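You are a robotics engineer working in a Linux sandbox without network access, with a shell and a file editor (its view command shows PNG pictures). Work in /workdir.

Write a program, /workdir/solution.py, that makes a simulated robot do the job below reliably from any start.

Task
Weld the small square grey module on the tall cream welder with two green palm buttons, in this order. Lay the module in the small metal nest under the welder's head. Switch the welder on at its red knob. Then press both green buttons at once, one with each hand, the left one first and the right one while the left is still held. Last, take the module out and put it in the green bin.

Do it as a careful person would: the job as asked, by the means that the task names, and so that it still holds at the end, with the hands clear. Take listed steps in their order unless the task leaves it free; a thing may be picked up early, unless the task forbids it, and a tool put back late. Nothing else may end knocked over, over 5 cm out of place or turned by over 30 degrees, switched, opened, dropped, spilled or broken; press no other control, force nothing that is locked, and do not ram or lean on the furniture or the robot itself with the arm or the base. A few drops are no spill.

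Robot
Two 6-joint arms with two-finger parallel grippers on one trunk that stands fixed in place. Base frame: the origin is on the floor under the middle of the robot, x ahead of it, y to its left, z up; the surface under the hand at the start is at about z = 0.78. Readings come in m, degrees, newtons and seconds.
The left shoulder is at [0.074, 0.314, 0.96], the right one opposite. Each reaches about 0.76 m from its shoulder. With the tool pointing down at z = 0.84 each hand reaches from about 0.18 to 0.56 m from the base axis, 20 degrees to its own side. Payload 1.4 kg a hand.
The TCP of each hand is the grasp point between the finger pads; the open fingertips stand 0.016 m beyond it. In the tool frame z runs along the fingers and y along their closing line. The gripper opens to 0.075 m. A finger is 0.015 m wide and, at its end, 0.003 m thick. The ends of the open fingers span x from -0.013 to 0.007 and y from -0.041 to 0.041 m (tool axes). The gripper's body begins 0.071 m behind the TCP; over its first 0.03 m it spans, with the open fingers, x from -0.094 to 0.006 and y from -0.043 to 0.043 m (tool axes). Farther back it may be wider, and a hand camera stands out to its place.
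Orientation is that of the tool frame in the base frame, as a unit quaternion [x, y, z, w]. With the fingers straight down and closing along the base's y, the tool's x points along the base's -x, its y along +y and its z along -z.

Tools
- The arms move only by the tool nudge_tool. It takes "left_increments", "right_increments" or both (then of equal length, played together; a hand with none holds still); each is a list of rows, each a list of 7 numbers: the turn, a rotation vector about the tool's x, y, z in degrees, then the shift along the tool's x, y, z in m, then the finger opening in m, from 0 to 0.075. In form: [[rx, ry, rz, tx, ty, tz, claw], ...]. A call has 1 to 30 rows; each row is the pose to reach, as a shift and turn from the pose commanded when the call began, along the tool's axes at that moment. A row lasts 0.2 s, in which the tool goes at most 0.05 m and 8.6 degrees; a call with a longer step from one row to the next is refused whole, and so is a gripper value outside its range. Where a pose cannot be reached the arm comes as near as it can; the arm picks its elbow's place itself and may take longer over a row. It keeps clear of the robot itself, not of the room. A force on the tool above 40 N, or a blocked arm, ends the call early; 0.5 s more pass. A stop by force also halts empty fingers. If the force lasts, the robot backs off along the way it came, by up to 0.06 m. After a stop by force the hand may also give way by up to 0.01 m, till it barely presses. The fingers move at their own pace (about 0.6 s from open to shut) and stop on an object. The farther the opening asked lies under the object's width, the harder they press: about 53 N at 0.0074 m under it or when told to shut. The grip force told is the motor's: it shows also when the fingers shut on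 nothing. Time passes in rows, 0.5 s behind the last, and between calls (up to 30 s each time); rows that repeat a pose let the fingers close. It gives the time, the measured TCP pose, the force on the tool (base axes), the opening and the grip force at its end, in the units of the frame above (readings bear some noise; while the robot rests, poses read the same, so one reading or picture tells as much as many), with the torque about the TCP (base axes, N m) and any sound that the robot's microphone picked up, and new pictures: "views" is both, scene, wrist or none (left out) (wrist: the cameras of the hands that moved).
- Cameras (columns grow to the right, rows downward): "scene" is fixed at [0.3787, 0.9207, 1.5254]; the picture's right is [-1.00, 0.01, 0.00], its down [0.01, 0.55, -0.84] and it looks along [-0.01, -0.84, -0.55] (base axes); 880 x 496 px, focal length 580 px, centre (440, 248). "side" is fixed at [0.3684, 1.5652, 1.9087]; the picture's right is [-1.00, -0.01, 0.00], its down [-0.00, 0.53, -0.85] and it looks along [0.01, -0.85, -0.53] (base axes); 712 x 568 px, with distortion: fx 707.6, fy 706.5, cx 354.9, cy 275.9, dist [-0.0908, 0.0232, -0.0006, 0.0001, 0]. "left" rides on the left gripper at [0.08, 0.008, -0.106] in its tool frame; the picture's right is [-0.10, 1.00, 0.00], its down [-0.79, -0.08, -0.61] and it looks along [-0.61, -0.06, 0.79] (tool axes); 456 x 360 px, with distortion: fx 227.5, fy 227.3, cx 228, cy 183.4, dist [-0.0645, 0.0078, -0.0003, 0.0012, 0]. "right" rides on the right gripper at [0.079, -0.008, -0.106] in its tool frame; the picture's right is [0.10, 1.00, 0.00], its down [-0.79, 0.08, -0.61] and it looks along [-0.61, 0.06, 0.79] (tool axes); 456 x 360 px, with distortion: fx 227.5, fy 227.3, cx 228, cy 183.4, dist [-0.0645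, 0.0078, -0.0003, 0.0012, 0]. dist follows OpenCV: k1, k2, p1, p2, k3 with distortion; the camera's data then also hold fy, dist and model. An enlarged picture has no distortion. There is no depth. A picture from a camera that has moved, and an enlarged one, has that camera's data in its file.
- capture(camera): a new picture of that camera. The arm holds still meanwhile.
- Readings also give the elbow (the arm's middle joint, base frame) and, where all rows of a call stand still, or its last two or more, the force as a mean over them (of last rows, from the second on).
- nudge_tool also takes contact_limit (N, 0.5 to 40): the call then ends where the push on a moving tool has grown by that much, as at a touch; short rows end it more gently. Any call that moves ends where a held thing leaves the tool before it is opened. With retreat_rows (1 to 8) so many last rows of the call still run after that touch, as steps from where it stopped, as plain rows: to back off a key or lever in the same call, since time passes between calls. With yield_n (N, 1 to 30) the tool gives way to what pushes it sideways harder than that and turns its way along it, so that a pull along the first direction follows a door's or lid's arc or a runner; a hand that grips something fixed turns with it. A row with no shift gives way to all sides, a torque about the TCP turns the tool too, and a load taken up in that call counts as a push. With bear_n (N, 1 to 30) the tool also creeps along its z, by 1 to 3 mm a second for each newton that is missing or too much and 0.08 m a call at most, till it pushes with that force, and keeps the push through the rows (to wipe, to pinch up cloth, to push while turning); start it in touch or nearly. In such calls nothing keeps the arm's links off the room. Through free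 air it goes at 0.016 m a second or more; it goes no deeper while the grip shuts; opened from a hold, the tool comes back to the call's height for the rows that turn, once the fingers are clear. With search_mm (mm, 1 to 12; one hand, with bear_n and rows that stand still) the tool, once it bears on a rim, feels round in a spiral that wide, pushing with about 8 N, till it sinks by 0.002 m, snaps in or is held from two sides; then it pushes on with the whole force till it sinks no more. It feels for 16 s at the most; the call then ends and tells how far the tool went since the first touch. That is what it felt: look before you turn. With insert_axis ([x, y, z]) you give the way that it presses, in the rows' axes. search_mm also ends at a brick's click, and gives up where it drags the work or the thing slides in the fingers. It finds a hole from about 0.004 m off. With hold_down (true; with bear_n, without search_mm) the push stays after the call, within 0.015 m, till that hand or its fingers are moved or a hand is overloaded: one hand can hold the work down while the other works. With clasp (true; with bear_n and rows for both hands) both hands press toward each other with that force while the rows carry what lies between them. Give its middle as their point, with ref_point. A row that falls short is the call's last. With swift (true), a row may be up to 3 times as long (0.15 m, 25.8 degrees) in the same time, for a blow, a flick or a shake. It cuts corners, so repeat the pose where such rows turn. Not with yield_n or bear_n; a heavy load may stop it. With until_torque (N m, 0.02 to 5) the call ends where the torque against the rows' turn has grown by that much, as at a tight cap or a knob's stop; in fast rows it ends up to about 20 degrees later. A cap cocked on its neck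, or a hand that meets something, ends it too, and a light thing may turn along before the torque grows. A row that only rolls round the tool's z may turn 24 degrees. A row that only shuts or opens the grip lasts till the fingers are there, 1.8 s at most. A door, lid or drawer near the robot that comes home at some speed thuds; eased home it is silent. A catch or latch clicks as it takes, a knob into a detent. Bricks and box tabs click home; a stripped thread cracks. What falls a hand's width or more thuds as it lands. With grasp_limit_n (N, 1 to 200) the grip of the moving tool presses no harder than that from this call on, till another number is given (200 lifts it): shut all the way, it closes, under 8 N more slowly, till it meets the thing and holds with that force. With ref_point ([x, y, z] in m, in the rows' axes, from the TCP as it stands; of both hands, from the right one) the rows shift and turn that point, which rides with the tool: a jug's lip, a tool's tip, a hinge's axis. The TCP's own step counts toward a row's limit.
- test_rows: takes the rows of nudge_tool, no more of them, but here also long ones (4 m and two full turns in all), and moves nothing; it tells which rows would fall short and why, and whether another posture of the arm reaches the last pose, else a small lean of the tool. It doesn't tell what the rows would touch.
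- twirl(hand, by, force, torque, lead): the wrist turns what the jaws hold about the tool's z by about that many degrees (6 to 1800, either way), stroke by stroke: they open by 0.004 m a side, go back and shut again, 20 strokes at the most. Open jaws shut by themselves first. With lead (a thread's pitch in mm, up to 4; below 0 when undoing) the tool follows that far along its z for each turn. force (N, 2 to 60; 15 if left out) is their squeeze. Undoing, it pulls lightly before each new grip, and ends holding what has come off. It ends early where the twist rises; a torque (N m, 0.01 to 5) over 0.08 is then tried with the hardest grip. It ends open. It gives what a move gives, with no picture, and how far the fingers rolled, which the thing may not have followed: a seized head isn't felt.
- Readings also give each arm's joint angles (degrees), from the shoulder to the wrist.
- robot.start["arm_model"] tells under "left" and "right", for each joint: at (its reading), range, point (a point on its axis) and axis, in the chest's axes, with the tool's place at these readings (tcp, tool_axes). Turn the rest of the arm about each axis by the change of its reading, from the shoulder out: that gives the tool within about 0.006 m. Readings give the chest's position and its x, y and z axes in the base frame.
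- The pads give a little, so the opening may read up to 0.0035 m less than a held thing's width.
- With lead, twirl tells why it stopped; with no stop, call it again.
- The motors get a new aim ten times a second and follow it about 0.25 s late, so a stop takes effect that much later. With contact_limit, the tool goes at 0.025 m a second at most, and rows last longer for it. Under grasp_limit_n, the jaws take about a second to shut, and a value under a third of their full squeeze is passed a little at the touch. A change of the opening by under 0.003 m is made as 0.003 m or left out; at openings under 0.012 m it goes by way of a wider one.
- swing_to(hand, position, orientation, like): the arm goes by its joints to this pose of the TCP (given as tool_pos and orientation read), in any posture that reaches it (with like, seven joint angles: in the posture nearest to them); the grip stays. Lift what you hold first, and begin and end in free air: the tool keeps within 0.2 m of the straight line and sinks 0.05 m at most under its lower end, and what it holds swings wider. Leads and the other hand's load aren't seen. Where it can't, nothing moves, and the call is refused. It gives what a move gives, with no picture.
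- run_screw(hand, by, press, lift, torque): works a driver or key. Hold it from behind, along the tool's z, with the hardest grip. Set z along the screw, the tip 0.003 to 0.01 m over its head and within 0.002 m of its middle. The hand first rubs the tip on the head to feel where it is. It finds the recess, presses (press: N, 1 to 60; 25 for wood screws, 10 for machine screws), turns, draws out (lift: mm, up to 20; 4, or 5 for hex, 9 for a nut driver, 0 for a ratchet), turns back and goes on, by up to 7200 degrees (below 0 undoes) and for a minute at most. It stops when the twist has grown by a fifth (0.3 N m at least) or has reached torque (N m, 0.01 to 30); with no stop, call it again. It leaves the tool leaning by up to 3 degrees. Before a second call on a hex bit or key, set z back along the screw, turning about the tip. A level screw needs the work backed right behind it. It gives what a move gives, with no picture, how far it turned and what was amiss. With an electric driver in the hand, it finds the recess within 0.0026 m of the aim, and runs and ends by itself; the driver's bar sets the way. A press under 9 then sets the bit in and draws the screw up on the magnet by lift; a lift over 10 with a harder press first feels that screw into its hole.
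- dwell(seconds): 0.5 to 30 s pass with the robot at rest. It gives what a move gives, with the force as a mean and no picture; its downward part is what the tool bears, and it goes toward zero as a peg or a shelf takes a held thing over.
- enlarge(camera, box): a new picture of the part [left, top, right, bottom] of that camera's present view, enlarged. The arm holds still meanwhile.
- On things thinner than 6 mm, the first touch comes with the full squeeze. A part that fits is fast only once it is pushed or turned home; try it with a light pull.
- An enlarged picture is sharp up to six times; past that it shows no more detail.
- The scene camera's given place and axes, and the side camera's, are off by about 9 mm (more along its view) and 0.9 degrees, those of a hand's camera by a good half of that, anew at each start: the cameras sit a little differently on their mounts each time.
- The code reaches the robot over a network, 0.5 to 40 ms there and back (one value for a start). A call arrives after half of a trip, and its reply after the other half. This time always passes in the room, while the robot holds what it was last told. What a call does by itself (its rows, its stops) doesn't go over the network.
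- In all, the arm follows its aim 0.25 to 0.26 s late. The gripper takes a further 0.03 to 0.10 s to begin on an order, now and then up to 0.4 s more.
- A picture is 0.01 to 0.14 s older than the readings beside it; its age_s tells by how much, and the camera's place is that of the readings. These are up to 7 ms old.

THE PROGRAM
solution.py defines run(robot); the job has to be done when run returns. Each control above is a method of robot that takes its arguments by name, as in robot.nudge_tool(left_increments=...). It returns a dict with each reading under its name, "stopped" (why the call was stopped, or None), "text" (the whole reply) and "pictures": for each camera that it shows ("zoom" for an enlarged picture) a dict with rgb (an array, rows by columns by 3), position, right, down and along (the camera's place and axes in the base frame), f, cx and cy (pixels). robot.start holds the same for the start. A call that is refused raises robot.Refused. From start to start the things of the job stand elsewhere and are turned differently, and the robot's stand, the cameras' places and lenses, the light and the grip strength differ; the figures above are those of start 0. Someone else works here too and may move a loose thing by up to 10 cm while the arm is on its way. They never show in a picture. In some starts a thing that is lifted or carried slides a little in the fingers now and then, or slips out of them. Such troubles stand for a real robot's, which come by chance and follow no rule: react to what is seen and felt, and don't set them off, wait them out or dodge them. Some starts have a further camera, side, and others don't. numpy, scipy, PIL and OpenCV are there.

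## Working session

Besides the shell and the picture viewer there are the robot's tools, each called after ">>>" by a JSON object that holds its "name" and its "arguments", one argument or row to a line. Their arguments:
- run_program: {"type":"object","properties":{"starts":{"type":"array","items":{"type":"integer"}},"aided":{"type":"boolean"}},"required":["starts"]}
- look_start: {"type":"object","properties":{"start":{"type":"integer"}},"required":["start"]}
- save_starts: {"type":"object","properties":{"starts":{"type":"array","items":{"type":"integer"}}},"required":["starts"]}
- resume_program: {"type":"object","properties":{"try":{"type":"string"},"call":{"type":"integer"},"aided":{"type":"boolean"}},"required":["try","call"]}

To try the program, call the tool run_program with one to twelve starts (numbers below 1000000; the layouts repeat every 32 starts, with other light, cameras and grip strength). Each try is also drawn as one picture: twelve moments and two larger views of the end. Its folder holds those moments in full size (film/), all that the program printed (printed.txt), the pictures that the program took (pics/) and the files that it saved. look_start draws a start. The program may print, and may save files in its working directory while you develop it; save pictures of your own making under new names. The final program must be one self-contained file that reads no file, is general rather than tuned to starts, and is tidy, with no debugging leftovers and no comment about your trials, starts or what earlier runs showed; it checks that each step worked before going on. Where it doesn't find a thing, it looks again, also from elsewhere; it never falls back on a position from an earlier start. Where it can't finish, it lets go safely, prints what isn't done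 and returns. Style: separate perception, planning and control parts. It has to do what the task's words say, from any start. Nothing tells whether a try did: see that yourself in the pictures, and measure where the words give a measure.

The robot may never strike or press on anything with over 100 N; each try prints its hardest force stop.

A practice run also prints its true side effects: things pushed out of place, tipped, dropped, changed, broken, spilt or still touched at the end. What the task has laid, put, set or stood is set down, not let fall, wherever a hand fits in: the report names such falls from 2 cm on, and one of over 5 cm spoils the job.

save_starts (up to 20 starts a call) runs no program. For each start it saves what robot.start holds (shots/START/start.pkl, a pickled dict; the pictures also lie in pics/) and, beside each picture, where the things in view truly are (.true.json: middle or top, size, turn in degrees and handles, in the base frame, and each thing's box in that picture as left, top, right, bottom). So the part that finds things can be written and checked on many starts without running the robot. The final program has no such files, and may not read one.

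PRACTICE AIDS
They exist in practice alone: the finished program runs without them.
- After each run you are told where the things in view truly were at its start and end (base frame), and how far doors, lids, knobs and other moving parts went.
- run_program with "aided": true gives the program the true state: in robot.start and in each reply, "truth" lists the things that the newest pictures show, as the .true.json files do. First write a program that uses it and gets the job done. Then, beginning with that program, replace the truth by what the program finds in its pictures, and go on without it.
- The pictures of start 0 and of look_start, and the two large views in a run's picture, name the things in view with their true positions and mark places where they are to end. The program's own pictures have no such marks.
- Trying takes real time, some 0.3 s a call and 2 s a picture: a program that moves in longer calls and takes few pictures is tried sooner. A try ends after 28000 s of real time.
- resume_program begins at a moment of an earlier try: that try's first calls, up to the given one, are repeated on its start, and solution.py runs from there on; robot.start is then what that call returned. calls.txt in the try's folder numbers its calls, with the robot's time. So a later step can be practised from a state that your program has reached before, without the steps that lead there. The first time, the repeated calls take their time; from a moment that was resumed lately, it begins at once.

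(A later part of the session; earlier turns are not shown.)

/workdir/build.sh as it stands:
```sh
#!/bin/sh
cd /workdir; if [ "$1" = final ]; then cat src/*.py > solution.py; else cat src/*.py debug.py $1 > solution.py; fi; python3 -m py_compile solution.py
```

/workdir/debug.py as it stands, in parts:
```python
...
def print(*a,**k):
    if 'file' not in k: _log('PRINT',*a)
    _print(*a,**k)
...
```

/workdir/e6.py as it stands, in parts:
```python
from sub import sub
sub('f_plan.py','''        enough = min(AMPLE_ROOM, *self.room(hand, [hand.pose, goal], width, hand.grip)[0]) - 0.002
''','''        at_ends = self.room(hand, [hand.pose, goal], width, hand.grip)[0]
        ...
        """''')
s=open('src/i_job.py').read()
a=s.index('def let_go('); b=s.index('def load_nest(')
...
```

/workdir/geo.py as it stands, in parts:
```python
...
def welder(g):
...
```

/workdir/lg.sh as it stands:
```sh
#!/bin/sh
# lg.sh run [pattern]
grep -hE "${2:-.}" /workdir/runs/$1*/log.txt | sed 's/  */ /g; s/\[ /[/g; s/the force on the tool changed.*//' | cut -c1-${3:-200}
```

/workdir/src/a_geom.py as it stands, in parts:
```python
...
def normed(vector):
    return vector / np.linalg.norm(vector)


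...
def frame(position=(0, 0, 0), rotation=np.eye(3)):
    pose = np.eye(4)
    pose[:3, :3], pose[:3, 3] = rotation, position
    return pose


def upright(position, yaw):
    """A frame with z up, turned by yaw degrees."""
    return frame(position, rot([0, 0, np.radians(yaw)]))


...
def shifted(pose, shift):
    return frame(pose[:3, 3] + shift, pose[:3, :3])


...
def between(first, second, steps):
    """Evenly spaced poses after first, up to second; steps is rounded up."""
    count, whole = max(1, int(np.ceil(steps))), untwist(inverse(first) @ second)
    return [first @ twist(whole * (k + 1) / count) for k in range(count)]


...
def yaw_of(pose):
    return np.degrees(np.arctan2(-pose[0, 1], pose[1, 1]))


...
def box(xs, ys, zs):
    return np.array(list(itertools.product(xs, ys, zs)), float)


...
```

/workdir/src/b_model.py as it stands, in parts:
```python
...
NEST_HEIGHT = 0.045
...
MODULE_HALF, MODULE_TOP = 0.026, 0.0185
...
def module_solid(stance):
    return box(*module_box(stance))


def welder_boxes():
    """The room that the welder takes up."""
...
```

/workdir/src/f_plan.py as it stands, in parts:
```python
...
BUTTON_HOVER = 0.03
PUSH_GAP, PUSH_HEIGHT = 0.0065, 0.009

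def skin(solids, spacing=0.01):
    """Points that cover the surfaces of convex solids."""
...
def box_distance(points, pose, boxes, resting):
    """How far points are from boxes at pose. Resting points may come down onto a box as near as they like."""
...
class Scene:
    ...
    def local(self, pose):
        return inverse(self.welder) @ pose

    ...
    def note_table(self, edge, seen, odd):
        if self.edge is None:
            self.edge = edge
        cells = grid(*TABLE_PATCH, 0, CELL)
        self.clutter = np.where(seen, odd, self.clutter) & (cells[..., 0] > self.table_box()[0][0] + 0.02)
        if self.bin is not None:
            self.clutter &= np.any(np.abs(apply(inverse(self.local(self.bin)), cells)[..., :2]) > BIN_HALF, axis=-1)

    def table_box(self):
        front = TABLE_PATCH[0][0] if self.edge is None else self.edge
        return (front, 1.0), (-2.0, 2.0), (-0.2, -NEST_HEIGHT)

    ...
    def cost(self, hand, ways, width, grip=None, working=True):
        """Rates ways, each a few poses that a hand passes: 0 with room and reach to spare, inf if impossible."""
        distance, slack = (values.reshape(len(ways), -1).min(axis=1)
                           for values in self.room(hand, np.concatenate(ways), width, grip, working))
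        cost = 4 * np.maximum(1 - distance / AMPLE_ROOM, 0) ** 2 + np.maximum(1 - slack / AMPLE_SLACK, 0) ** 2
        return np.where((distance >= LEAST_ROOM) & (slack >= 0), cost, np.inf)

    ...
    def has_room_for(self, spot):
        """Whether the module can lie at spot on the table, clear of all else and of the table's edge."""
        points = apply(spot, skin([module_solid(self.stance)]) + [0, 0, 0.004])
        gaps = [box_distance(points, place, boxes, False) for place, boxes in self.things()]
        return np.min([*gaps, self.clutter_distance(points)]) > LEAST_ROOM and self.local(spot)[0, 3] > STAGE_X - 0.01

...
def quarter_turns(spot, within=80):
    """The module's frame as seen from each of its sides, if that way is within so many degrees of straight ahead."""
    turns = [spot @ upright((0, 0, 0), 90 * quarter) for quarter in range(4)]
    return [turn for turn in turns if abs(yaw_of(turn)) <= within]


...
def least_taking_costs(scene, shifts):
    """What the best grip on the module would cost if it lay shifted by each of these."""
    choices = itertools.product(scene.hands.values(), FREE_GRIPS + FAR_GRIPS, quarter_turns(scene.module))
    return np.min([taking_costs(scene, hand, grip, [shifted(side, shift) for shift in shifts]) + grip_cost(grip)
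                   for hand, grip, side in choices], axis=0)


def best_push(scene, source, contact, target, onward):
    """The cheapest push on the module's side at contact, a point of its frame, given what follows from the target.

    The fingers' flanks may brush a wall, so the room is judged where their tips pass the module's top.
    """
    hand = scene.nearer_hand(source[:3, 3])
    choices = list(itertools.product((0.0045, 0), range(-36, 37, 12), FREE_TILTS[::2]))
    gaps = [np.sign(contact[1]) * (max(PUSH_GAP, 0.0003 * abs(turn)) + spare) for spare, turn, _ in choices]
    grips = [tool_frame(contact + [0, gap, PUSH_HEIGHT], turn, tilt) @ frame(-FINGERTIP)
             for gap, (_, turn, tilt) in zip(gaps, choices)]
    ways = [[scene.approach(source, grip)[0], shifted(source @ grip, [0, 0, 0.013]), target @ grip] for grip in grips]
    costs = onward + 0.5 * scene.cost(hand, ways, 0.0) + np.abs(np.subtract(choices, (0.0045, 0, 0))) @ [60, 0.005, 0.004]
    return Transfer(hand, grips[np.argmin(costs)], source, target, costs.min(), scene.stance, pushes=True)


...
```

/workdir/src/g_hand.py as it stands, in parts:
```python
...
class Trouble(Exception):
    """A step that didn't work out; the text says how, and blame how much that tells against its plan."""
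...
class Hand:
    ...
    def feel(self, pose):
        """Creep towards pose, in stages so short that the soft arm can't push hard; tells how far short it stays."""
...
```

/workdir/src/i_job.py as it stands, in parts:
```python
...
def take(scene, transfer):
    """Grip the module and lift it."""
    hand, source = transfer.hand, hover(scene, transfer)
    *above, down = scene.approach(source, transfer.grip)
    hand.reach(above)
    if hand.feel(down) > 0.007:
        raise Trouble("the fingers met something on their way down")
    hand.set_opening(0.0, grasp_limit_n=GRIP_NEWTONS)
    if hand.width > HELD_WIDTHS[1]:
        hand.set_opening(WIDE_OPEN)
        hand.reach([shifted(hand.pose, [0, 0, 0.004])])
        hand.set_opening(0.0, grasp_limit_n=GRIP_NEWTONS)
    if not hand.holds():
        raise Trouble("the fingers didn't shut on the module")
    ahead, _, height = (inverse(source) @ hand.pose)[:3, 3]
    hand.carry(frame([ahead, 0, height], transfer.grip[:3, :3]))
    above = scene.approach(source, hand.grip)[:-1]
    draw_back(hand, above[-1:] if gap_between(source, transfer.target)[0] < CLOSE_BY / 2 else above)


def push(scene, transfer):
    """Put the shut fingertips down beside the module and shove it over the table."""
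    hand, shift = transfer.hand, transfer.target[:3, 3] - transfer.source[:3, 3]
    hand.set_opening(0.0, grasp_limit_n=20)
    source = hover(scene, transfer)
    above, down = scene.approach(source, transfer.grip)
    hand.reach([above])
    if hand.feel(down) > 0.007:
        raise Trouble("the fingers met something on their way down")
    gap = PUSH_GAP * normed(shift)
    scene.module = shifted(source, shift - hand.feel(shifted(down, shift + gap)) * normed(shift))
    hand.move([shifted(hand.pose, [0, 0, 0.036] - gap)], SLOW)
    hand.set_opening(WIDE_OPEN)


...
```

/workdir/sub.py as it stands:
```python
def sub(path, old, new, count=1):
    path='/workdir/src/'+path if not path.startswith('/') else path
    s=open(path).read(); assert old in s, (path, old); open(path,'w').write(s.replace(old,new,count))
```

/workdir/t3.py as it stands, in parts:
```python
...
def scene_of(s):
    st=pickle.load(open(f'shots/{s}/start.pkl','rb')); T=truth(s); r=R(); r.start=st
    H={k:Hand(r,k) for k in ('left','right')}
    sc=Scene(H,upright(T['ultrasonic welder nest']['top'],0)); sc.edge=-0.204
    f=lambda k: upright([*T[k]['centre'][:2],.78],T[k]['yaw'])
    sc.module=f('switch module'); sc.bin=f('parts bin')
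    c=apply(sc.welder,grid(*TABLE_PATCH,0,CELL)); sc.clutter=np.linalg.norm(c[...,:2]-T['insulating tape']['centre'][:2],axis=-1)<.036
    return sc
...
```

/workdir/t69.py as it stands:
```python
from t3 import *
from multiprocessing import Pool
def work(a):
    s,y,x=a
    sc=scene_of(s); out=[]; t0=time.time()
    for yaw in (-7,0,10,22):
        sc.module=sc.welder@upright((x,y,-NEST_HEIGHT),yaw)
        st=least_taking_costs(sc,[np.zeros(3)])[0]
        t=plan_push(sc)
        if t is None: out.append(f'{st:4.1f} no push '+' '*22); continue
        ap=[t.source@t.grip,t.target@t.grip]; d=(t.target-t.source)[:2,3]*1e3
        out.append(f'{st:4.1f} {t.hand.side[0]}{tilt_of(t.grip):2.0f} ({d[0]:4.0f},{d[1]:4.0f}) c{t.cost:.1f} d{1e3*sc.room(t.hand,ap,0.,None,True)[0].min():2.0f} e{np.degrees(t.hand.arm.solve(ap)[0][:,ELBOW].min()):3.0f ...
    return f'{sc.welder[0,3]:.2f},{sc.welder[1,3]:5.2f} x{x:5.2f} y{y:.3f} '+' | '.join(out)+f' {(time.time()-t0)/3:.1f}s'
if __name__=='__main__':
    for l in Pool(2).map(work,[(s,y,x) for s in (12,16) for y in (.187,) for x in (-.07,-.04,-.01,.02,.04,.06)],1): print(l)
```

```bash
cd /workdir; cat t3.py | head -40; export OMP_NUM_THREADS=1; time python3 t69.py; ./lg.sh 050_start18 'PLAN|PRINT|feel' 200 | tail -30
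```

```text
from dev import *
class R: pass
def scene_of(s):
    st=pickle.load(open(f'shots/{s}/start.pkl','rb')); T=truth(s); r=R(); r.start=st
    H={k:Hand(r,k) for k in ('left','right')}
    sc=Scene(H,upright(T['ultrasonic welder nest']['top'],0)); sc.edge=-0.204
    f=lambda k: upright([*T[k]['centre'][:2],.78],T[k]['yaw'])
    sc.module=f('switch module'); sc.bin=f('parts bin')
    c=apply(sc.welder,grid(*TABLE_PATCH,0,CELL)); sc.clutter=np.linalg.norm(c[...,:2]-T['insulating tape']['centre'][:2],axis=-1)<.036
    return sc
def show(sc,t):
    if t is None: return 'NONE'
    L=sc.local(t.target); tilt=np.degrees(np.arccos(-t.grip[2,2]))
    return f'{t.hand.side[0]}{tilt:.0f} y{yaw_of(t.source):.0f}->({L[0,3]:.2f},{L[1,3]:.2f},{yaw_of(L):.0f}) c{t.cost:.1f} d{1e3*sc.room(t.hand,sc.approach(t.source,t.grip),.075,None,True)[0].min():.0f}/{1e3*sc.room(t.hand,sc.approach(t.target,t.grip),RELEASE_OPENING,t.grip,True)[0].min():.0f}'
if __name__=='__main__':
  for s in map(int,sys.argv[1:]):
    sc=scene_of(s); out=[]; t0=time.time()
    for targets,grips,done in (([sc.welder],NEST_GRIPS,lambda: sc.in_nest(sc.module,.004)),(bin_spots(sc),FREE_GRIPS,lambda: sc.in_bin(sc.module))):
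        for k in range(4):
            t=plan_transfer(sc,targets,grips); out.append(show(sc,t))
            if t is None: sc.module=sc.welder; break
            sc.module=t.target
            if done(): break
    print(s,' | '.join(out),round(time.time()-t0),flush=True)
0.69, 0.00 x-0.07 y0.187  inf l36 (  17,  24) c2.3 d 6 e 74 |  inf l36 ( -14,  26) c2.8 d 1 e 63 |  inf l36 ( -19,  24) c2.5 d 4 e 61 |  0.2 no push                        1.1s
0.69, 0.00 x-0.04 y0.187  inf l36 (   7,  55) c2.9 d 2 e 58 |  inf l36 (   0,  55) c3.0 d 1 e 54 |  inf l44 ( -34,  43) c2.8 d 4 e 65 |  1.0 no push                        0.8s
0.69, 0.00 x-0.01 y0.187  inf l44 (  32,  45) c3.0 d 1 e 56 |  inf l44 (   0,  55) c3.0 d 1 e 59 |  inf l44 ( -10,  54) c3.1 d 2 e 56 |  inf no push                        0.8s
0.69, 0.00 x 0.02 y0.187  inf l52 (  17,  24) c3.1 d 6 e 62 |  inf l52 ( -26,  48) c3.1 d 0 e 49 |  inf l52 ( -10,  54) c3.1 d 0 e 55 |  inf l52 ( -21,  51) c3.1 d 0 e 43 1.1s
0.69, 0.00 x 0.04 y0.187  inf l52 (   4,  30) c3.5 d 0 e 50 |  inf l52 (   0,  30) c3.5 d 2 e 47 |  inf l52 ( -10,  54) c3.5 d 0 e 40 |  inf l52 ( -21,  51) c3.7 d 0 e 33 1.3s
0.69, 0.00 x 0.06 y0.187  inf l52 (  17,  24) c6.4 d 2 e 33 |  inf l52 (  14,  26) c6.6 d 2 e 33 |  inf l52 (   9,  28) c7.5 d 0 e 29 |  inf no push                        1.1s
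0.64,-0.05 x-0.07 y0.187  inf l36 (  17,  24) c2.3 d 6 e 87 |  inf l25 (  14,  26) c2.7 d 3 e 66 |  inf l36 ( -19,  24) c2.5 d 4 e 76 |  0.1 no push                        1.0s
0.64,-0.05 x-0.04 y0.187  inf l36 (   7,  55) c2.8 d 2 e 74 |  inf l36 (   0,  55) c2.9 d 1 e 70 |  inf l36 ( -34,  43) c2.6 d 3 e 63 |  0.4 no push                        0.7s
0.64,-0.05 x-0.01 y0.187  inf l36 (  32,  45) c2.7 d 4 e 59 |  inf l36 (   0,  55) c2.9 d 0 e 56 |  inf l36 ( -10,  54) c2.9 d 1 e 53 |  0.4 no push                        0.8s
0.64,-0.05 x 0.02 y0.187  inf l44 (  17,  24) c2.7 d 1 e 66 |  inf l52 ( -26,  48) c3.0 d 0 e 67 |  inf l52 ( -10,  54) c3.0 d 0 e 65 |  2.2 no push                        1.1s
0.64,-0.05 x 0.04 y0.187  inf l44 (  17,  24) c2.9 d 1 e 55 |  inf l52 (   0,  30) c3.0 d 0 e 64 |  inf l52 ( -34,  43) c2.8 d 5 e 59 |  inf l52 ( -42,  35) c2.8 d 6 e 55 1.3s
0.64,-0.05 x 0.06 y0.187  inf l52 (   4,  30) c3.1 d 0 e 59 |  inf l52 ( -26,  48) c3.2 d 2 e 49 |  inf l52 ( -34,  43) c3.0 d 5 e 46 |  inf l52 ( -42,  35) c3.2 d 6 e 40 1.2s
[38 54] PLAN case 0.0 22 /workdir/runs/050_start18
[38 54] PLAN left tilt 40 yaw -0 -> [-18.2 235. -45. ] 22 cost 1.1 edge -0.20599999999999996 room 38.800000000000004 14.3
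[52 66] PRINT Trying again: the module isn't where it was.
[68 92] PLAN left tilt 40 yaw 2 -> [-18.2 235. -45. ] 22 cost 2.0 edge -0.20599999999999996 room 38.800000000000004 9.1
[80 105] feel left short 1.9 miss [1.5 -1.2 1.9] rot [0.1 -0.3 -0. ] TRUE [-23. 399. -45.] yaw 2 tilt 0
[90 118] feel left short 7.1 miss [0.7 -0.1 7.1] rot [0.3 -0.3 -0.1] TRUE [-20. 234. -45.] yaw 22 tilt 1
[99 127] PLAN forced push 50.77506948025287
[110 143] feel left short 6.1 miss [2. 0.9 6.2] rot [-0. -0.8 0.1] TRUE [-20. 234. -45.] yaw 22 tilt 0
[114 149] feel left short -0.8 miss [4.3 -0.4 10.1] rot [0.1 -1.5 -0.1] TRUE [-19. 234. -45.] yaw 22 tilt 0
[137 182] PLAN forced push 49.67684393377499
[146 196] feel left short 0.7 miss [0.2 0.2 0.7] rot [0.1 0. 0.1] TRUE [-19. 234. -45.] yaw 22 tilt 0
[150 202] feel left short 1.0 miss [0.7 1.3 2. ] rot [-0.1 -0.3 0.3] TRUE [-5. 187. -45.] yaw 8 tilt 0
[159 214] PLAN tight now TRUE [-5. 187. -45.] yaw 8 tilt 0
[159 214] PRINT Done: tight.
[167 223] PRINT Beginning the step again: the module couldn't be brought there.
[204 280] PRINT Beginning the step again: the module couldn't be brought there.
[241 336] PRINT Stopped: the module couldn't be brought there. Not done: lay the module in the nest.
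real	0m19.667s
user	0m36.875s
sys	0m0.454s
```

```bash
cd /workdir; cat > t70.py <<'E'
from t3 import *
sc=scene_of(18); print(sc.welder[:3,3], sc.local(sc.bin)[:3,3])
sc.module=sc.welder@upright((-0.005,0.187,-NEST_HEIGHT),8)
print(least_taking_costs(sc,[np.zeros(3)]))
contacts = box((0, -0.014, 0.014), (-MODULE_HALF, MODULE_HALF), (0,))
for source, contact, length in itertools.product(quarter_turns(sc.module), contacts, (0.03, 0.055)):
    tg=source @ frame(-length * normed(contact))
    ok=[sc.has_room_for(spot) for spot in between(source, tg, 3)]
    on=least_taking_costs(sc,[tg[:3,3]-source[:3,3]])[0]
    p=best_push(sc,source,contact,tg,0)
    print(round(yaw_of(source)),contact*1e3,length,ok,round(on,2),round(p.cost,2))
E
OMP_NUM_THREADS=1 python3 t70.py; cat src/a_geom.py | sed -n 1,111p
```

```text
[0.69  0.05  0.825] [-0.005 -0.274 -0.045]
[inf]
8 [  0. -26.   0.] 0.03 [np.False_, np.True_, np.True_] 0.46 1.49
8 [  0. -26.   0.] 0.055 [np.True_, np.True_, np.True_] 0.17 1.49
8 [ 0. 26.  0.] 0.03 [np.False_, np.False_, np.False_] inf 0.24
8 [ 0. 26.  0.] 0.055 [np.False_, np.False_, np.False_] inf 0.36
8 [-14. -26.   0.] 0.03 [np.False_, np.True_, np.True_] 0.82 1.71
8 [-14. -26.   0.] 0.055 [np.False_, np.True_, np.True_] 0.24 1.71
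8 [-14.  26.   0.] 0.03 [np.False_, np.False_, np.False_] inf 0.24
8 [-14.  26.   0.] 0.055 [np.False_, np.False_, np.False_] inf 0.3
8 [ 14. -26.   0.] 0.03 [np.False_, np.False_, np.True_] 0.93 1.18
8 [ 14. -26.   0.] 0.055 [np.False_, np.True_, np.True_] 0.14 1.18
8 [14. 26.  0.] 0.03 [np.False_, np.False_, np.False_] inf 0.24
8 [14. 26.  0.] 0.055 [np.False_, np.False_, np.False_] inf 0.3
import contextlib
import functools
import itertools
from collections import Counter
from dataclasses import dataclass

import cv2
import numpy as np
from scipy.ndimage import map_coordinates, maximum_filter
from scipy.spatial import ConvexHull
from scipy.spatial.transform import Rotation


# ---------------------------------------------------------------- geometry

def rot(vector):
    """Rotation matrix of a rotation vector in radians."""
    return cv2.Rodrigues(np.asarray(vector, float))[0]


def normed(vector):
    return vector / np.linalg.norm(vector)


def rotvec(matrix):
    return Rotation.from_matrix(matrix).as_rotvec()


def frame(position=(0, 0, 0), rotation=np.eye(3)):
    pose = np.eye(4)
    pose[:3, :3], pose[:3, 3] = rotation, position
    return pose


def upright(position, yaw):
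    """A frame with z up, turned by yaw degrees."""
    return frame(position, rot([0, 0, np.radians(yaw)]))


def tool_frame(position, yaw, tilt, roll=0.0):
    """A tool pose whose fingers lean by tilt degrees from straight down towards the heading yaw."""
    return frame(position, Rotation.from_euler("ZYZ", [yaw, 180 - tilt, roll], degrees=True).as_matrix())


def twist(six):
    """The pose made of a shift and a rotation vector."""
    return frame(six[:3], rot(six[3:]))


def untwist(pose):
    return np.r_[pose[:3, 3], rotvec(pose[:3, :3])]


def inverse(pose):
    return frame(-pose[:3, :3].T @ pose[:3, 3], pose[:3, :3].T)


def apply(pose, points):
    return np.asarray(points) @ pose[:3, :3].T + pose[:3, 3]


def shifted(pose, shift):
    return frame(pose[:3, 3] + shift, pose[:3, :3])


def gap_between(first, second):
    """How far apart two poses are: (metres, degrees)."""
    step = untwist(inverse(first) @ second)
    return np.linalg.norm(step[:3]), np.degrees(np.linalg.norm(step[3:]))


def between(first, second, steps):
    """Evenly spaced poses after first, up to second; steps is rounded up."""
    count, whole = max(1, int(np.ceil(steps))), untwist(inverse(first) @ second)
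    return [first @ twist(whole * (k + 1) / count) for k in range(count)]


def in_steps(corners, metres, degrees):
    """The poses after the first on straight lines through corners, at most so far apart."""
    return [pose for ends in zip(corners, corners[1:])
            for pose in between(*ends, max(np.divide(gap_between(*ends), (metres, degrees))))]


def yaw_of(pose):
    return np.degrees(np.arctan2(-pose[0, 1], pose[1, 1]))


def wrap(angle, period=360.0):
    return (angle + period / 2) % period - period / 2


def box(xs, ys, zs):
    return np.array(list(itertools.product(xs, ys, zs)), float)


def lathe(centre, profile, axis=2, sides=24):
    """Corners of a solid of revolution; profile lists (radius, height along the axis)."""
    angle = np.arange(sides) * 2 * np.pi / sides
    rings = [np.c_[r * np.cos(angle), r * np.sin(angle), np.full(sides, h)] for r, h in profile]
    return np.roll(np.vstack(rings), axis - 2, axis=1) + centre


def slab(half_x, half_y, radius, zs):
    """Corners of a box with rounded upright edges."""
    angle = np.radians([0, 30, 60, 90])
    arc = np.c_[half_x - radius + radius * np.cos(angle), half_y - radius + radius * np.sin(angle)]
    return np.array([[sx * x, sy * y, z] for sx in (1, -1) for sy in (1, -1) for x, y in arc for z in zs])


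def planes_of(corners):
    return np.unique(ConvexHull(corners).equations.round(9), axis=0)
```

```bash
cd /workdir; ls runs/050_start18 | grep -i clutter; ./lg.sh 050_start18 'fit_face_up|fit_lying|fit_module' 200 | tail -8; python3 - <<'E'
import cv2,glob,numpy as np
f=sorted(glob.glob('runs/050_start18/clutter*.png'))
ims=[cv2.resize(cv2.imread(x),None,fx=2,fy=2,interpolation=0) for x in f[-3:]]
print(f[-3:],ims[0].shape)
cv2.imwrite('tmp/c.png',np.vstack([np.pad(i,((0,4),(0,0),(0,0)),constant_values=128) for i in ims]))
E
grep -n "TABLE_PATCH =\|TABLE_PATCH,.*=\|CELL =" src/*.py
```

```text
clutter015.png
clutter032.png
clutter057.png
clutter070.png
clutter082.png
[167 223] f56 fit_face_up sup 0.92 n 496 at [-5.2 186.8 -44.3] 7.6 tilt 0.5 err [-0.2 -0.2 0.7] -0.4 true [-5. 187. -45.] 8.0 tilt 0
[191 257] f62 fit_face_up sup 0.87 n 110 at [-3.6 186. -44.2] 7.6 tilt 0.3 err [1.4 -1. 0.8] -0.4 true [-5. 187. -45.] 8.0 tilt 0
[191 257] f63 fit_face_up sup 0.39 n 143 at [-86.8 134.3 -15.6] -0.6 tilt 0.1 err [-81.8 -52.7 29.4] -8.6 true [-5. 187. -45.] 8.0 tilt 0
[191 257] f64 fit_face_up sup 0.40 n 75 at [101. 127.3 -15.3] 7.0 tilt 0.1 err [106. -59.7 29.7] -1.0 true [-5. 187. -45.] 8.0 tilt 0
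[204 280] f69 fit_face_up sup 0.91 n 498 at [-5.2 186.8 -44.3] 7.6 tilt 0.5 err [-0.2 -0.2 0.7] -0.4 true [-5. 187. -45.] 8.0 tilt 0
[228 314] f75 fit_face_up sup 0.83 n 109 at [-3.7 186.1 -44.1] 7.3 tilt 0.3 err [1.3 -0.9 0.9] -0.7 true [-5. 187. -45.] 8.0 tilt 0
[228 314] f76 fit_face_up sup 0.34 n 144 at [-87. 136.8 -15.2] -1.0 tilt 0.1 err [-82. -50.2 29.8] -9.0 true [-5. 187. -45.] 8.0 tilt 0
[241 336] f81 fit_face_up sup 0.92 n 498 at [-5.3 186.9 -44.2] 7.7 tilt 0.5 err [-0.3 -0.1 0.8] -0.3 true [-5. 187. -45.] 8.0 tilt 0
['runs/050_start18/clutter057.png', 'runs/050_start18/clutter070.png', 'runs/050_start18/clutter082.png'] (480, 1370, 3)
src/d_find.py:6:TABLE_PATCH = ((-0.26, 0.22), (-0.75, 0.62))
src/d_find.py:7:CELL = 0.002
```

View /workdir/tmp/c.png

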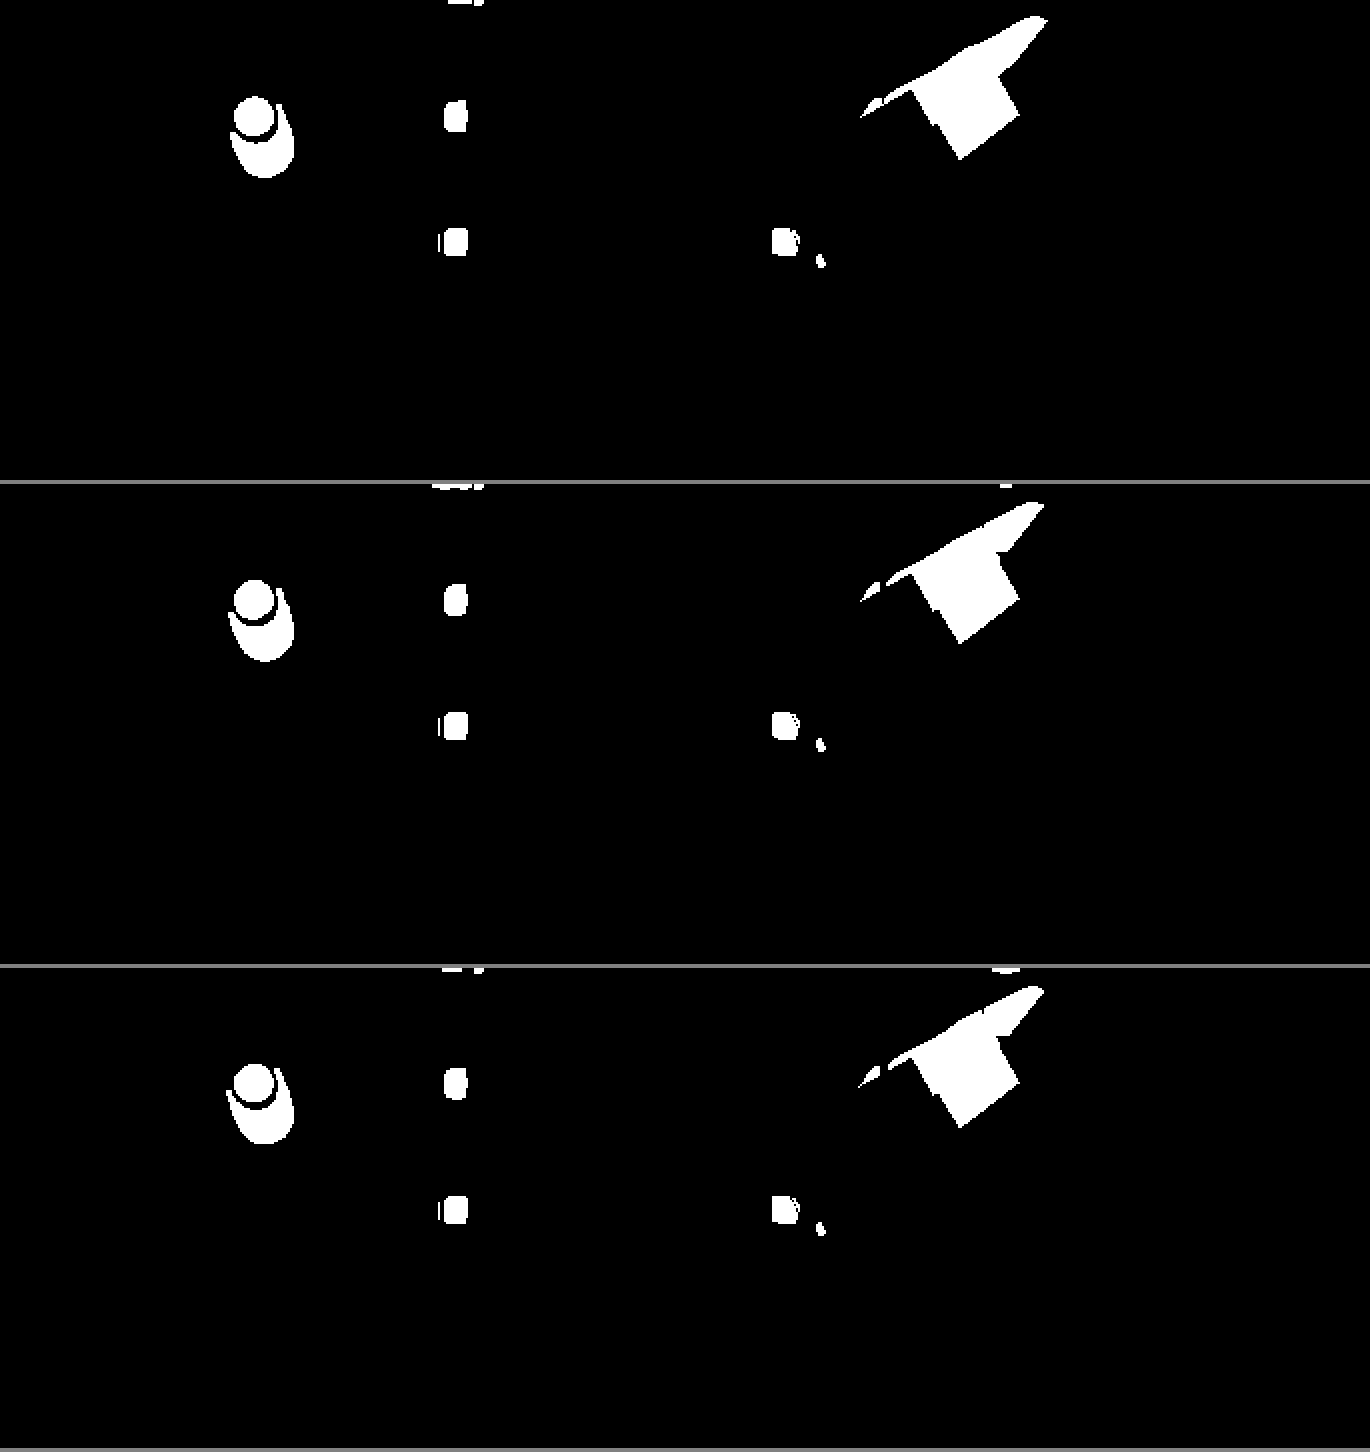

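```bash
cd /workdir; for s in 12 16 20; do echo == $s; ./lg.sh 050_start$s 'PLAN|PRINT|feel|correct' 170 | tail -42 | grep -v "correct" ; done
```

```text
== 12
[68 93] feel left short 0.9 miss [-0.7 -0. 0.9] rot [-0.2 -0.1 -0.1] TRUE [-22. 236. -45.] yaw -7 tilt 0
[78 106] feel left short 6.8 miss [1.3 0.9 6.7] rot [-0.1 0.1 -0.1] TRUE [28. 235. -45.] yaw 0 tilt 0
[90 118] PLAN forced push 47.83914294180985
[103 135] feel left short 3.6 miss [-1.4 0.5 3.7] rot [-0.1 -0.2 0.1] TRUE [28. 235. -45.] yaw 0 tilt 0
[106 140] feel left short -0.2 miss [2.9 -0.8 11. ] rot [0.2 -1.2 0.2] TRUE [28. 217. -45.] yaw 1 tilt 0
[129 173] PLAN forced push 28.938064102114552
[142 190] feel left short 6.1 miss [0.8 1.3 6.1] rot [-0.2 -0.6 -0. ] TRUE [28. 217. -45.] yaw 1 tilt 0
[145 194] feel left short 2.8 miss [1.8 1.4 8.5] rot [-0.4 -0.8 0.2] TRUE [29. 193. -45.] yaw 1 tilt 0
[151 199] PLAN forced push 5.311072931940698
[163 214] feel left short 1.9 miss [-1.5 -0.7 1.9] rot [-0. 0.2 0.1] TRUE [29. 193. -45.] yaw 1 tilt 0
[165 216] feel left short 1.9 miss [1.4 1.2 5.7] rot [-0.1 -0.9 -0. ] TRUE [29. 192. -45.] yaw 0 tilt 0
[173 226] PLAN tight now TRUE [29. 192. -45.] yaw 0 tilt 0
[173 226] PRINT Done: tight.
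[180 234] PLAN push left tilt 52 heading 0 tip [0. -32.5 9. ] from [27.8 191.8] 0 by [-0.1 30. ] cost 2.6
[193 251] feel left short 0.1 miss [1.1 -0.7 0.1] rot [0.1 0.4 0.1] TRUE [29. 192. -45.] yaw 0 tilt 0
[196 255] feel left short 6.9 miss [2.7 -6.8 0.2] rot [1.2 -0.7 -0.1] TRUE [34. 213. -45.] yaw -8 tilt 0
[202 260] PLAN left tilt 49 yaw -9 -> [-133. 80. -45.] -0 cost 4.0 edge -0.20599999999999996 room 13.299999999999999 24.0
[212 272] feel left short 1.9 miss [0.7 1.1 1.9] rot [-0.1 -0.2 -0.2] TRUE [34. 214. -45.] yaw -9 tilt 0
[222 288] feel left short 7.1 miss [1.6 -2.3 7. ] rot [0.2 -0.8 -0.4] TRUE [-132. 83. -45.] yaw 0 tilt 2
[231 297] PLAN left tilt 67 yaw 0 -> [0. 0. 0.] -0 cost 2.2 edge -0.20599999999999996 room 27.5 9.299999999999999
[243 310] feel left short 0.5 miss [0.6 -1.4 0.5] rot [-0. -0.2 -0. ] TRUE [-132. 83. -45.] yaw 1 tilt 0
[253 322] feel left short 7.7 miss [2. -1.2 7.5] rot [0.1 -0.5 -0.1] TRUE [-1. -1. 0.] yaw -1 tilt 0
[264 336] PRINT Done: lay the module in the nest.
== 16
[32 39] PLAN case 0.02 12 /workdir/runs/050_start16
[32 39] PLAN left tilt 36 yaw 48 -> [10.4 235. -45. ] 12 cost 0.7 edge -0.20399999999999996 room 31.6 20.400000000000002
[40 50] feel left short 1.3 miss [0.5 1.9 1.4] rot [-0. -0.2 0. ] TRUE [-76. 340. -45.] yaw -41 tilt 0
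[47 60] feel left short 9.6 miss [2.4 1. 9.4] rot [-0.5 -0.7 -0.2] TRUE [8. 232. -45.] yaw 14 tilt 2
[57 69] PLAN forced push 46.24815812081779
[67 85] feel left short 5.7 miss [1.9 -0.3 5.8] rot [0. -0.7 -0.2] TRUE [8. 232. -45.] yaw 14 tilt 0
[70 90] feel left short -0.6 miss [4.2 -1. 11.1] rot [0.2 -1.9 0.1] TRUE [14. 211. -45.] yaw 8 tilt 0
[76 96] PLAN forced push 23.078192765388565
[88 113] feel left short 5.4 miss [0.1 0.4 5.4] rot [0. -0.4 -0.2] TRUE [14. 211. -45.] yaw 8 tilt 0
[91 117] feel left short 0.5 miss [3. -0.9 9.8] rot [0.3 -1.4 0. ] TRUE [14. 207. -45.] yaw 8 tilt 0
[97 123] PLAN forced push 18.91807007131077
[110 141] feel left short 4.9 miss [-0.6 0.2 4.9] rot [0. -0.3 -0.1] TRUE [14. 207. -45.] yaw 8 tilt 0
[112 144] feel left short 1.7 miss [1.9 1. 5.9] rot [-0.1 -0.7 0. ] TRUE [17. 191. -45.] yaw 8 tilt 0
[120 155] PLAN tight now TRUE [17. 191. -45.] yaw 8 tilt 0
[120 155] PRINT Done: tight.
[127 163] PLAN push left tilt 44 heading 7 tip [0. -32.5 9. ] from [18. 190.4] 7 by [-7.1 54.5] cost 2.6
[138 178] feel left short 5.4 miss [0.9 -0.3 5.4] rot [0.1 -0. -0.3] TRUE [17. 191. -45.] yaw 8 tilt 0
[142 185] feel left short 11.1 miss [5. -9.8 8.9] rot [1.8 -1.3 -0.5] TRUE [19. 232. -45.] yaw 4 tilt 0
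[148 191] PLAN left tilt 36 yaw 3 -> [-133. 80. -45.] -0 cost 3.4 edge -0.20399999999999996 room 20.6 24.0
[157 201] feel left short 0.6 miss [-1.3 -0. 0.6] rot [0. 0.2 0.1] TRUE [19. 232. -45.] yaw 3 tilt 0
[164 213] feel left short 14.2 miss [-0. -0.2 14.3] rot [0.2 -0.6 -0.1] TRUE [-132. 88. -45.] yaw 1 tilt 2
[173 221] PLAN left tilt 67 yaw 0 -> [0. 0. 0.] -0 cost 2.2 edge -0.20399999999999996 room 27.5 9.299999999999999
[186 236] feel left short 2.4 miss [0.2 -1.8 2.5] rot [0.1 -0. 0.1] TRUE [-132. 88. -45.] yaw 1 tilt 0
[196 248] feel left short 8.3 miss [0.6 -2. 8.2] rot [0.2 -0.6 -0.5] TRUE [-4. -1. 0.] yaw 0 tilt 1
[206 260] PRINT Done: lay the module in the nest.
== 20
[35 44] PLAN case -0.03 0 /workdir/runs/050_start20
[35 44] PLAN left tilt 36 yaw 25 -> [-30. 235. -45.] -0 cost 0.5 edge -0.21999999999999997 room 32.9 22.4
[43 54] feel left short 1.5 miss [0.2 -1. 1.5] rot [0.2 -0. -0.2] TRUE [-64. 249. -45.] yaw 25 tilt 0
[52 66] feel left short 6.9 miss [0.4 0.3 6.9] rot [-0. -0.3 0.2] TRUE [-34. 234. -45.] yaw 0 tilt 1
[62 75] PLAN forced push 46.708868589997536
[72 90] feel left short 2.5 miss [0.6 0.3 2.5] rot [-0.4 -0.1 -0. ] TRUE [-34. 234. -45.] yaw 0 tilt 0
[75 95] feel left short 4.3 miss [2.2 4.3 -0.3] rot [-1.1 -0.3 0.4] TRUE [-33. 190. -45.] yaw -3 tilt 0
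[83 105] PLAN tight now TRUE [-33. 190. -45.] yaw -3 tilt 0
[83 105] PRINT Done: tight.
[90 112] PLAN push left tilt 52 heading -3 tip [-14. -32.5 9. ] from [-32.2 189.2] -3 by [28.7 46.9] cost 3.1
[103 128] PRINT Trying again: the module isn't where it was.
[118 153] PLAN push left tilt 52 heading 0 tip [0. -32.5 9. ] from [42.1 189.5] 0 by [-0.1 30. ] cost 3.3
[129 169] feel left short 5.5 miss [2.3 0.6 5.5] rot [-0.1 -0.8 -0. ] TRUE [42. 190. -45.] yaw 0 tilt 0
[132 173] feel left short 11.4 miss [4.7 -10.5 5.1] rot [1.6 -1.2 -0.1] TRUE [45. 210. -45.] yaw -1 tilt 0
[139 179] PLAN left tilt 49 yaw -1 -> [-133. 80. -45.] -0 cost 4.8 edge -0.21999999999999997 room 12.0 24.0
[157 199] feel left short 1.7 miss [0.2 0.3 1.7] rot [-0.1 -0.4 -0.2] TRUE [44. 210. -45.] yaw -1 tilt 0
[169 217] feel left short 5.1 miss [0.4 0.2 5. ] rot [-0.1 -0.4 -0.2] TRUE [-136. 80. -45.] yaw 0 tilt 0
[177 226] PLAN left tilt 67 yaw -0 -> [0. 0. 0.] -0 cost 2.2 edge -0.21999999999999997 room 27.5 9.299999999999999
[189 239] feel left short 0.5 miss [0.5 0.7 0.5] rot [0.2 -0.2 -0.2] TRUE [-136. 80. -45.] yaw 0 tilt 0
[199 251] feel left short 5.9 miss [2.2 0.3 5.7] rot [0.1 -0.8 -0.3] TRUE [-2. -2. 0.] yaw 0 tilt 0
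[209 263] PRINT Done: lay the module in the nest.
```

```bash
cd /workdir; python3 - <<'E'
from sub import sub
sub('f_plan.py','PUSH_GAP, PUSH_HEIGHT = 0.0065, 0.009','PUSH_GAP, PUSH_HEIGHT, PUSH_SINK = 0.0065, 0.007, 0.004')
sub('f_plan.py','''        self.clutter = np.where(seen, odd, self.clutter) & (cells[..., 0] > self.table_box()[0][0] + 0.02)
''','''        self.clutter = np.where(seen, odd, self.clutter) & (cells[..., 0] > self.table_box()[0][0] + 0.02)
        self.clutter &= box_distance(cells - [0, 0, NEST_HEIGHT], np.eye(4), welder_boxes(), False) > 0.008
''')
sub('f_plan.py','skin([module_solid(self.stance)]) + [0, 0, 0.004])','skin([module_solid(self.stance)]) + [0, 0, 0.006])')
sub('f_plan.py','shifted(source @ grip, [0, 0, 0.013])','shifted(source @ grip, [0, 0, 0.015])')
sub('f_plan.py','''    costs = onward + 0.5 * scene.cost(hand, ways, 0.0) + np.abs(np.subtract(choices, (0.0045, 0, 0))) @ [60, 0.005, 0.004]
''','''    costs = onward + 0.5 * scene.cost(hand, ways, 0.0)
    costs += np.abs(np.subtract(choices, (0.0045, 0, 0))) @ [60, 0.005, 0.004]
''')
sub('i_job.py','''    """Put the shut fingertips down beside the module and shove it over the table."""''','''    """Put the shut fingertips down beside the module and shove it over the table; they tend to ride up meanwhile."""''')
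sub('i_job.py','''    if hand.feel(down) > 0.007:
        raise Trouble("the fingers met something on their way down")
    gap = PUSH_GAP * normed(shift)
    scene.module = shifted(source, shift - hand.feel(shifted(down, shift + gap)) * normed(shift))
''','''    if hand.feel(down) > 0.009:
        raise Trouble("the fingers met something on their way down")
    gap = PUSH_GAP * normed(shift)
    short = hand.feel(shifted(down, shift + gap - [0, 0, PUSH_SINK]))
    scene.module = shifted(source, shift - short * normed(shift))
''')
E
./build.sh x10.py; export OMP_NUM_THREADS=1; python3 t69.py; python3 t70.py; grep -n "def map_table" -A32 src/d_find.py
```

```text
0.69, 0.00 x-0.07 y0.187  inf l36 (  17,  24) c2.3 d 6 e 74 |  inf l36 ( -14,  26) c2.8 d 0 e 63 |  inf l36 ( -19,  24) c2.5 d 3 e 61 |  0.2 no push                        1.1s
0.69, 0.00 x-0.04 y0.187  inf l36 (  17,  24) c2.6 d 3 e 60 |  inf l36 (   0,  30) c2.8 d 0 e 54 |  inf l44 ( -34,  43) c2.8 d 4 e 65 |  1.0 no push                        1.1s
0.69, 0.00 x-0.01 y0.187  inf l44 (  17,  24) c2.8 d 1 e 62 |  inf l44 (   0,  30) c2.9 d 1 e 59 |  inf l52 ( -34,  43) c2.8 d 0 e 66 |  inf l52 ( -55,   6) c2.7 d10 e 47 1.4s
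0.69, 0.00 x 0.02 y0.187  inf l52 (   4,  30) c3.1 d 0 e 62 |  inf l52 (   0,  30) c3.1 d 0 e 58 |  inf l52 ( -34,  43) c2.8 d 0 e 46 |  inf l52 ( -21,  51) c3.1 d 0 e 44 1.4s
0.69, 0.00 x 0.04 y0.187  inf l52 (   4,  30) c3.5 d 0 e 50 |  inf l52 (   0,  30) c3.5 d 0 e 47 |  inf l52 ( -10,  54) c3.5 d 0 e 40 |  inf l52 ( -21,  51) c3.7 d 0 e 33 1.3s
0.69, 0.00 x 0.06 y0.187  inf l52 (  17,  24) c6.4 d 0 e 34 |  inf l52 (  14,  26) c6.6 d 1 e 33 |  inf l52 (   9,  28) c7.5 d 0 e 29 |  inf no push                        1.2s
0.64,-0.05 x-0.07 y0.187  inf l36 (  17,  24) c2.3 d 6 e 88 |  inf l25 (  14,  26) c2.7 d 1 e 66 |  inf l36 ( -19,  24) c2.5 d 3 e 76 |  0.1 no push                        1.1s
0.64,-0.05 x-0.04 y0.187  inf l36 (  17,  24) c2.5 d 3 e 77 |  inf l36 ( -14,  26) c2.8 d 0 e 64 |  inf l36 ( -34,  43) c2.6 d 3 e 63 |  0.4 no push                        1.1s
0.64,-0.05 x-0.01 y0.187  inf l36 (  17,  24) c2.6 d 3 e 63 |  inf l36 (   0,  30) c2.8 d 0 e 56 |  inf l44 ( -34,  43) c2.6 d 0 e 59 |  0.4 no push                        1.1s
0.64,-0.05 x 0.02 y0.187  inf l44 (  17,  24) c2.7 d 1 e 66 |  inf l44 (   0,  30) c2.9 d 0 e 58 |  inf l52 ( -34,  43) c2.7 d 0 e 59 |  2.2 no push                        1.4s
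0.64,-0.05 x 0.04 y0.187  inf l44 (  17,  24) c2.9 d 1 e 55 |  inf l52 (   0,  30) c3.0 d 0 e 64 |  inf l52 ( -34,  43) c2.8 d 4 e 59 |  inf l52 ( -55,   6) c2.8 d10 e 42 1.4s
0.64,-0.05 x 0.06 y0.187  inf l52 (   4,  30) c3.1 d 0 e 59 |  inf l52 ( -26,  48) c3.1 d 1 e 49 |  inf l52 ( -34,  43) c3.0 d 4 e 46 |  inf l52 ( -42,  35) c3.2 d 5 e 40 1.3s
[0.69  0.05  0.825] [-0.005 -0.274 -0.045]
[inf]
8 [  0. -26.   0.] 0.03 [np.True_, np.True_, np.True_] 0.46 1.49
8 [  0. -26.   0.] 0.055 [np.True_, np.True_, np.True_] 0.17 1.49
8 [ 0. 26.  0.] 0.03 [np.False_, np.False_, np.False_] inf 0.24
8 [ 0. 26.  0.] 0.055 [np.False_, np.False_, np.False_] inf 0.36
8 [-14. -26.   0.] 0.03 [np.True_, np.True_, np.True_] 0.82 1.71
8 [-14. -26.   0.] 0.055 [np.True_, np.True_, np.True_] 0.24 1.71
8 [-14.  26.   0.] 0.03 [np.True_, np.False_, np.False_] inf 0.24
8 [-14.  26.   0.] 0.055 [np.False_, np.False_, np.False_] inf 0.3
8 [ 14. -26.   0.] 0.03 [np.True_, np.True_, np.True_] 0.93 1.17
8 [ 14. -26.   0.] 0.055 [np.True_, np.True_, np.True_] 0.14 1.17
8 [14. 26.  0.] 0.03 [np.True_, np.False_, np.False_] inf 0.24
8 [14. 26.  0.] 0.055 [np.False_, np.False_, np.False_] inf 0.3
226:def map_table(sight, welder):
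227-    """The table's front edge as an x of the welder's frame, which cells were seen, and which of them aren't bare."""
228-    top = TopView(sight, welder, 0.5 * CLUTTER_TOP)
229-    tint = np.hypot(cv2.blur(top.shade(GREY), (3, 3)), cv2.blur(top.shade(DEEP_GREEN), (3, 3)))
230-    odd = (tint > 0.17) & top.seen
231-    bare = (top.seen & ~odd).sum(axis=1) > 0.5 * np.maximum(top.seen.sum(axis=1), 40)
232-    front = int(np.argmax(np.convolve(bare, np.ones(8), "valid") == 8))
233-    edge = top.cells[front, 0, 0] if front > 3 and odd[front - 3].sum() > 20 else None
234-    return edge, top.seen, cv2.morphologyEx(odd.astype(np.uint8), cv2.MORPH_OPEN, np.ones((3, 3))) > 0
```

```bash
cd /workdir; python3 - <<'E'
from sub import sub
sub('f_plan.py','welder_boxes(), False) > 0.008','welder_boxes(), False) > 0.015')
E
./build.sh x10.py
```

```text
(no output)
```

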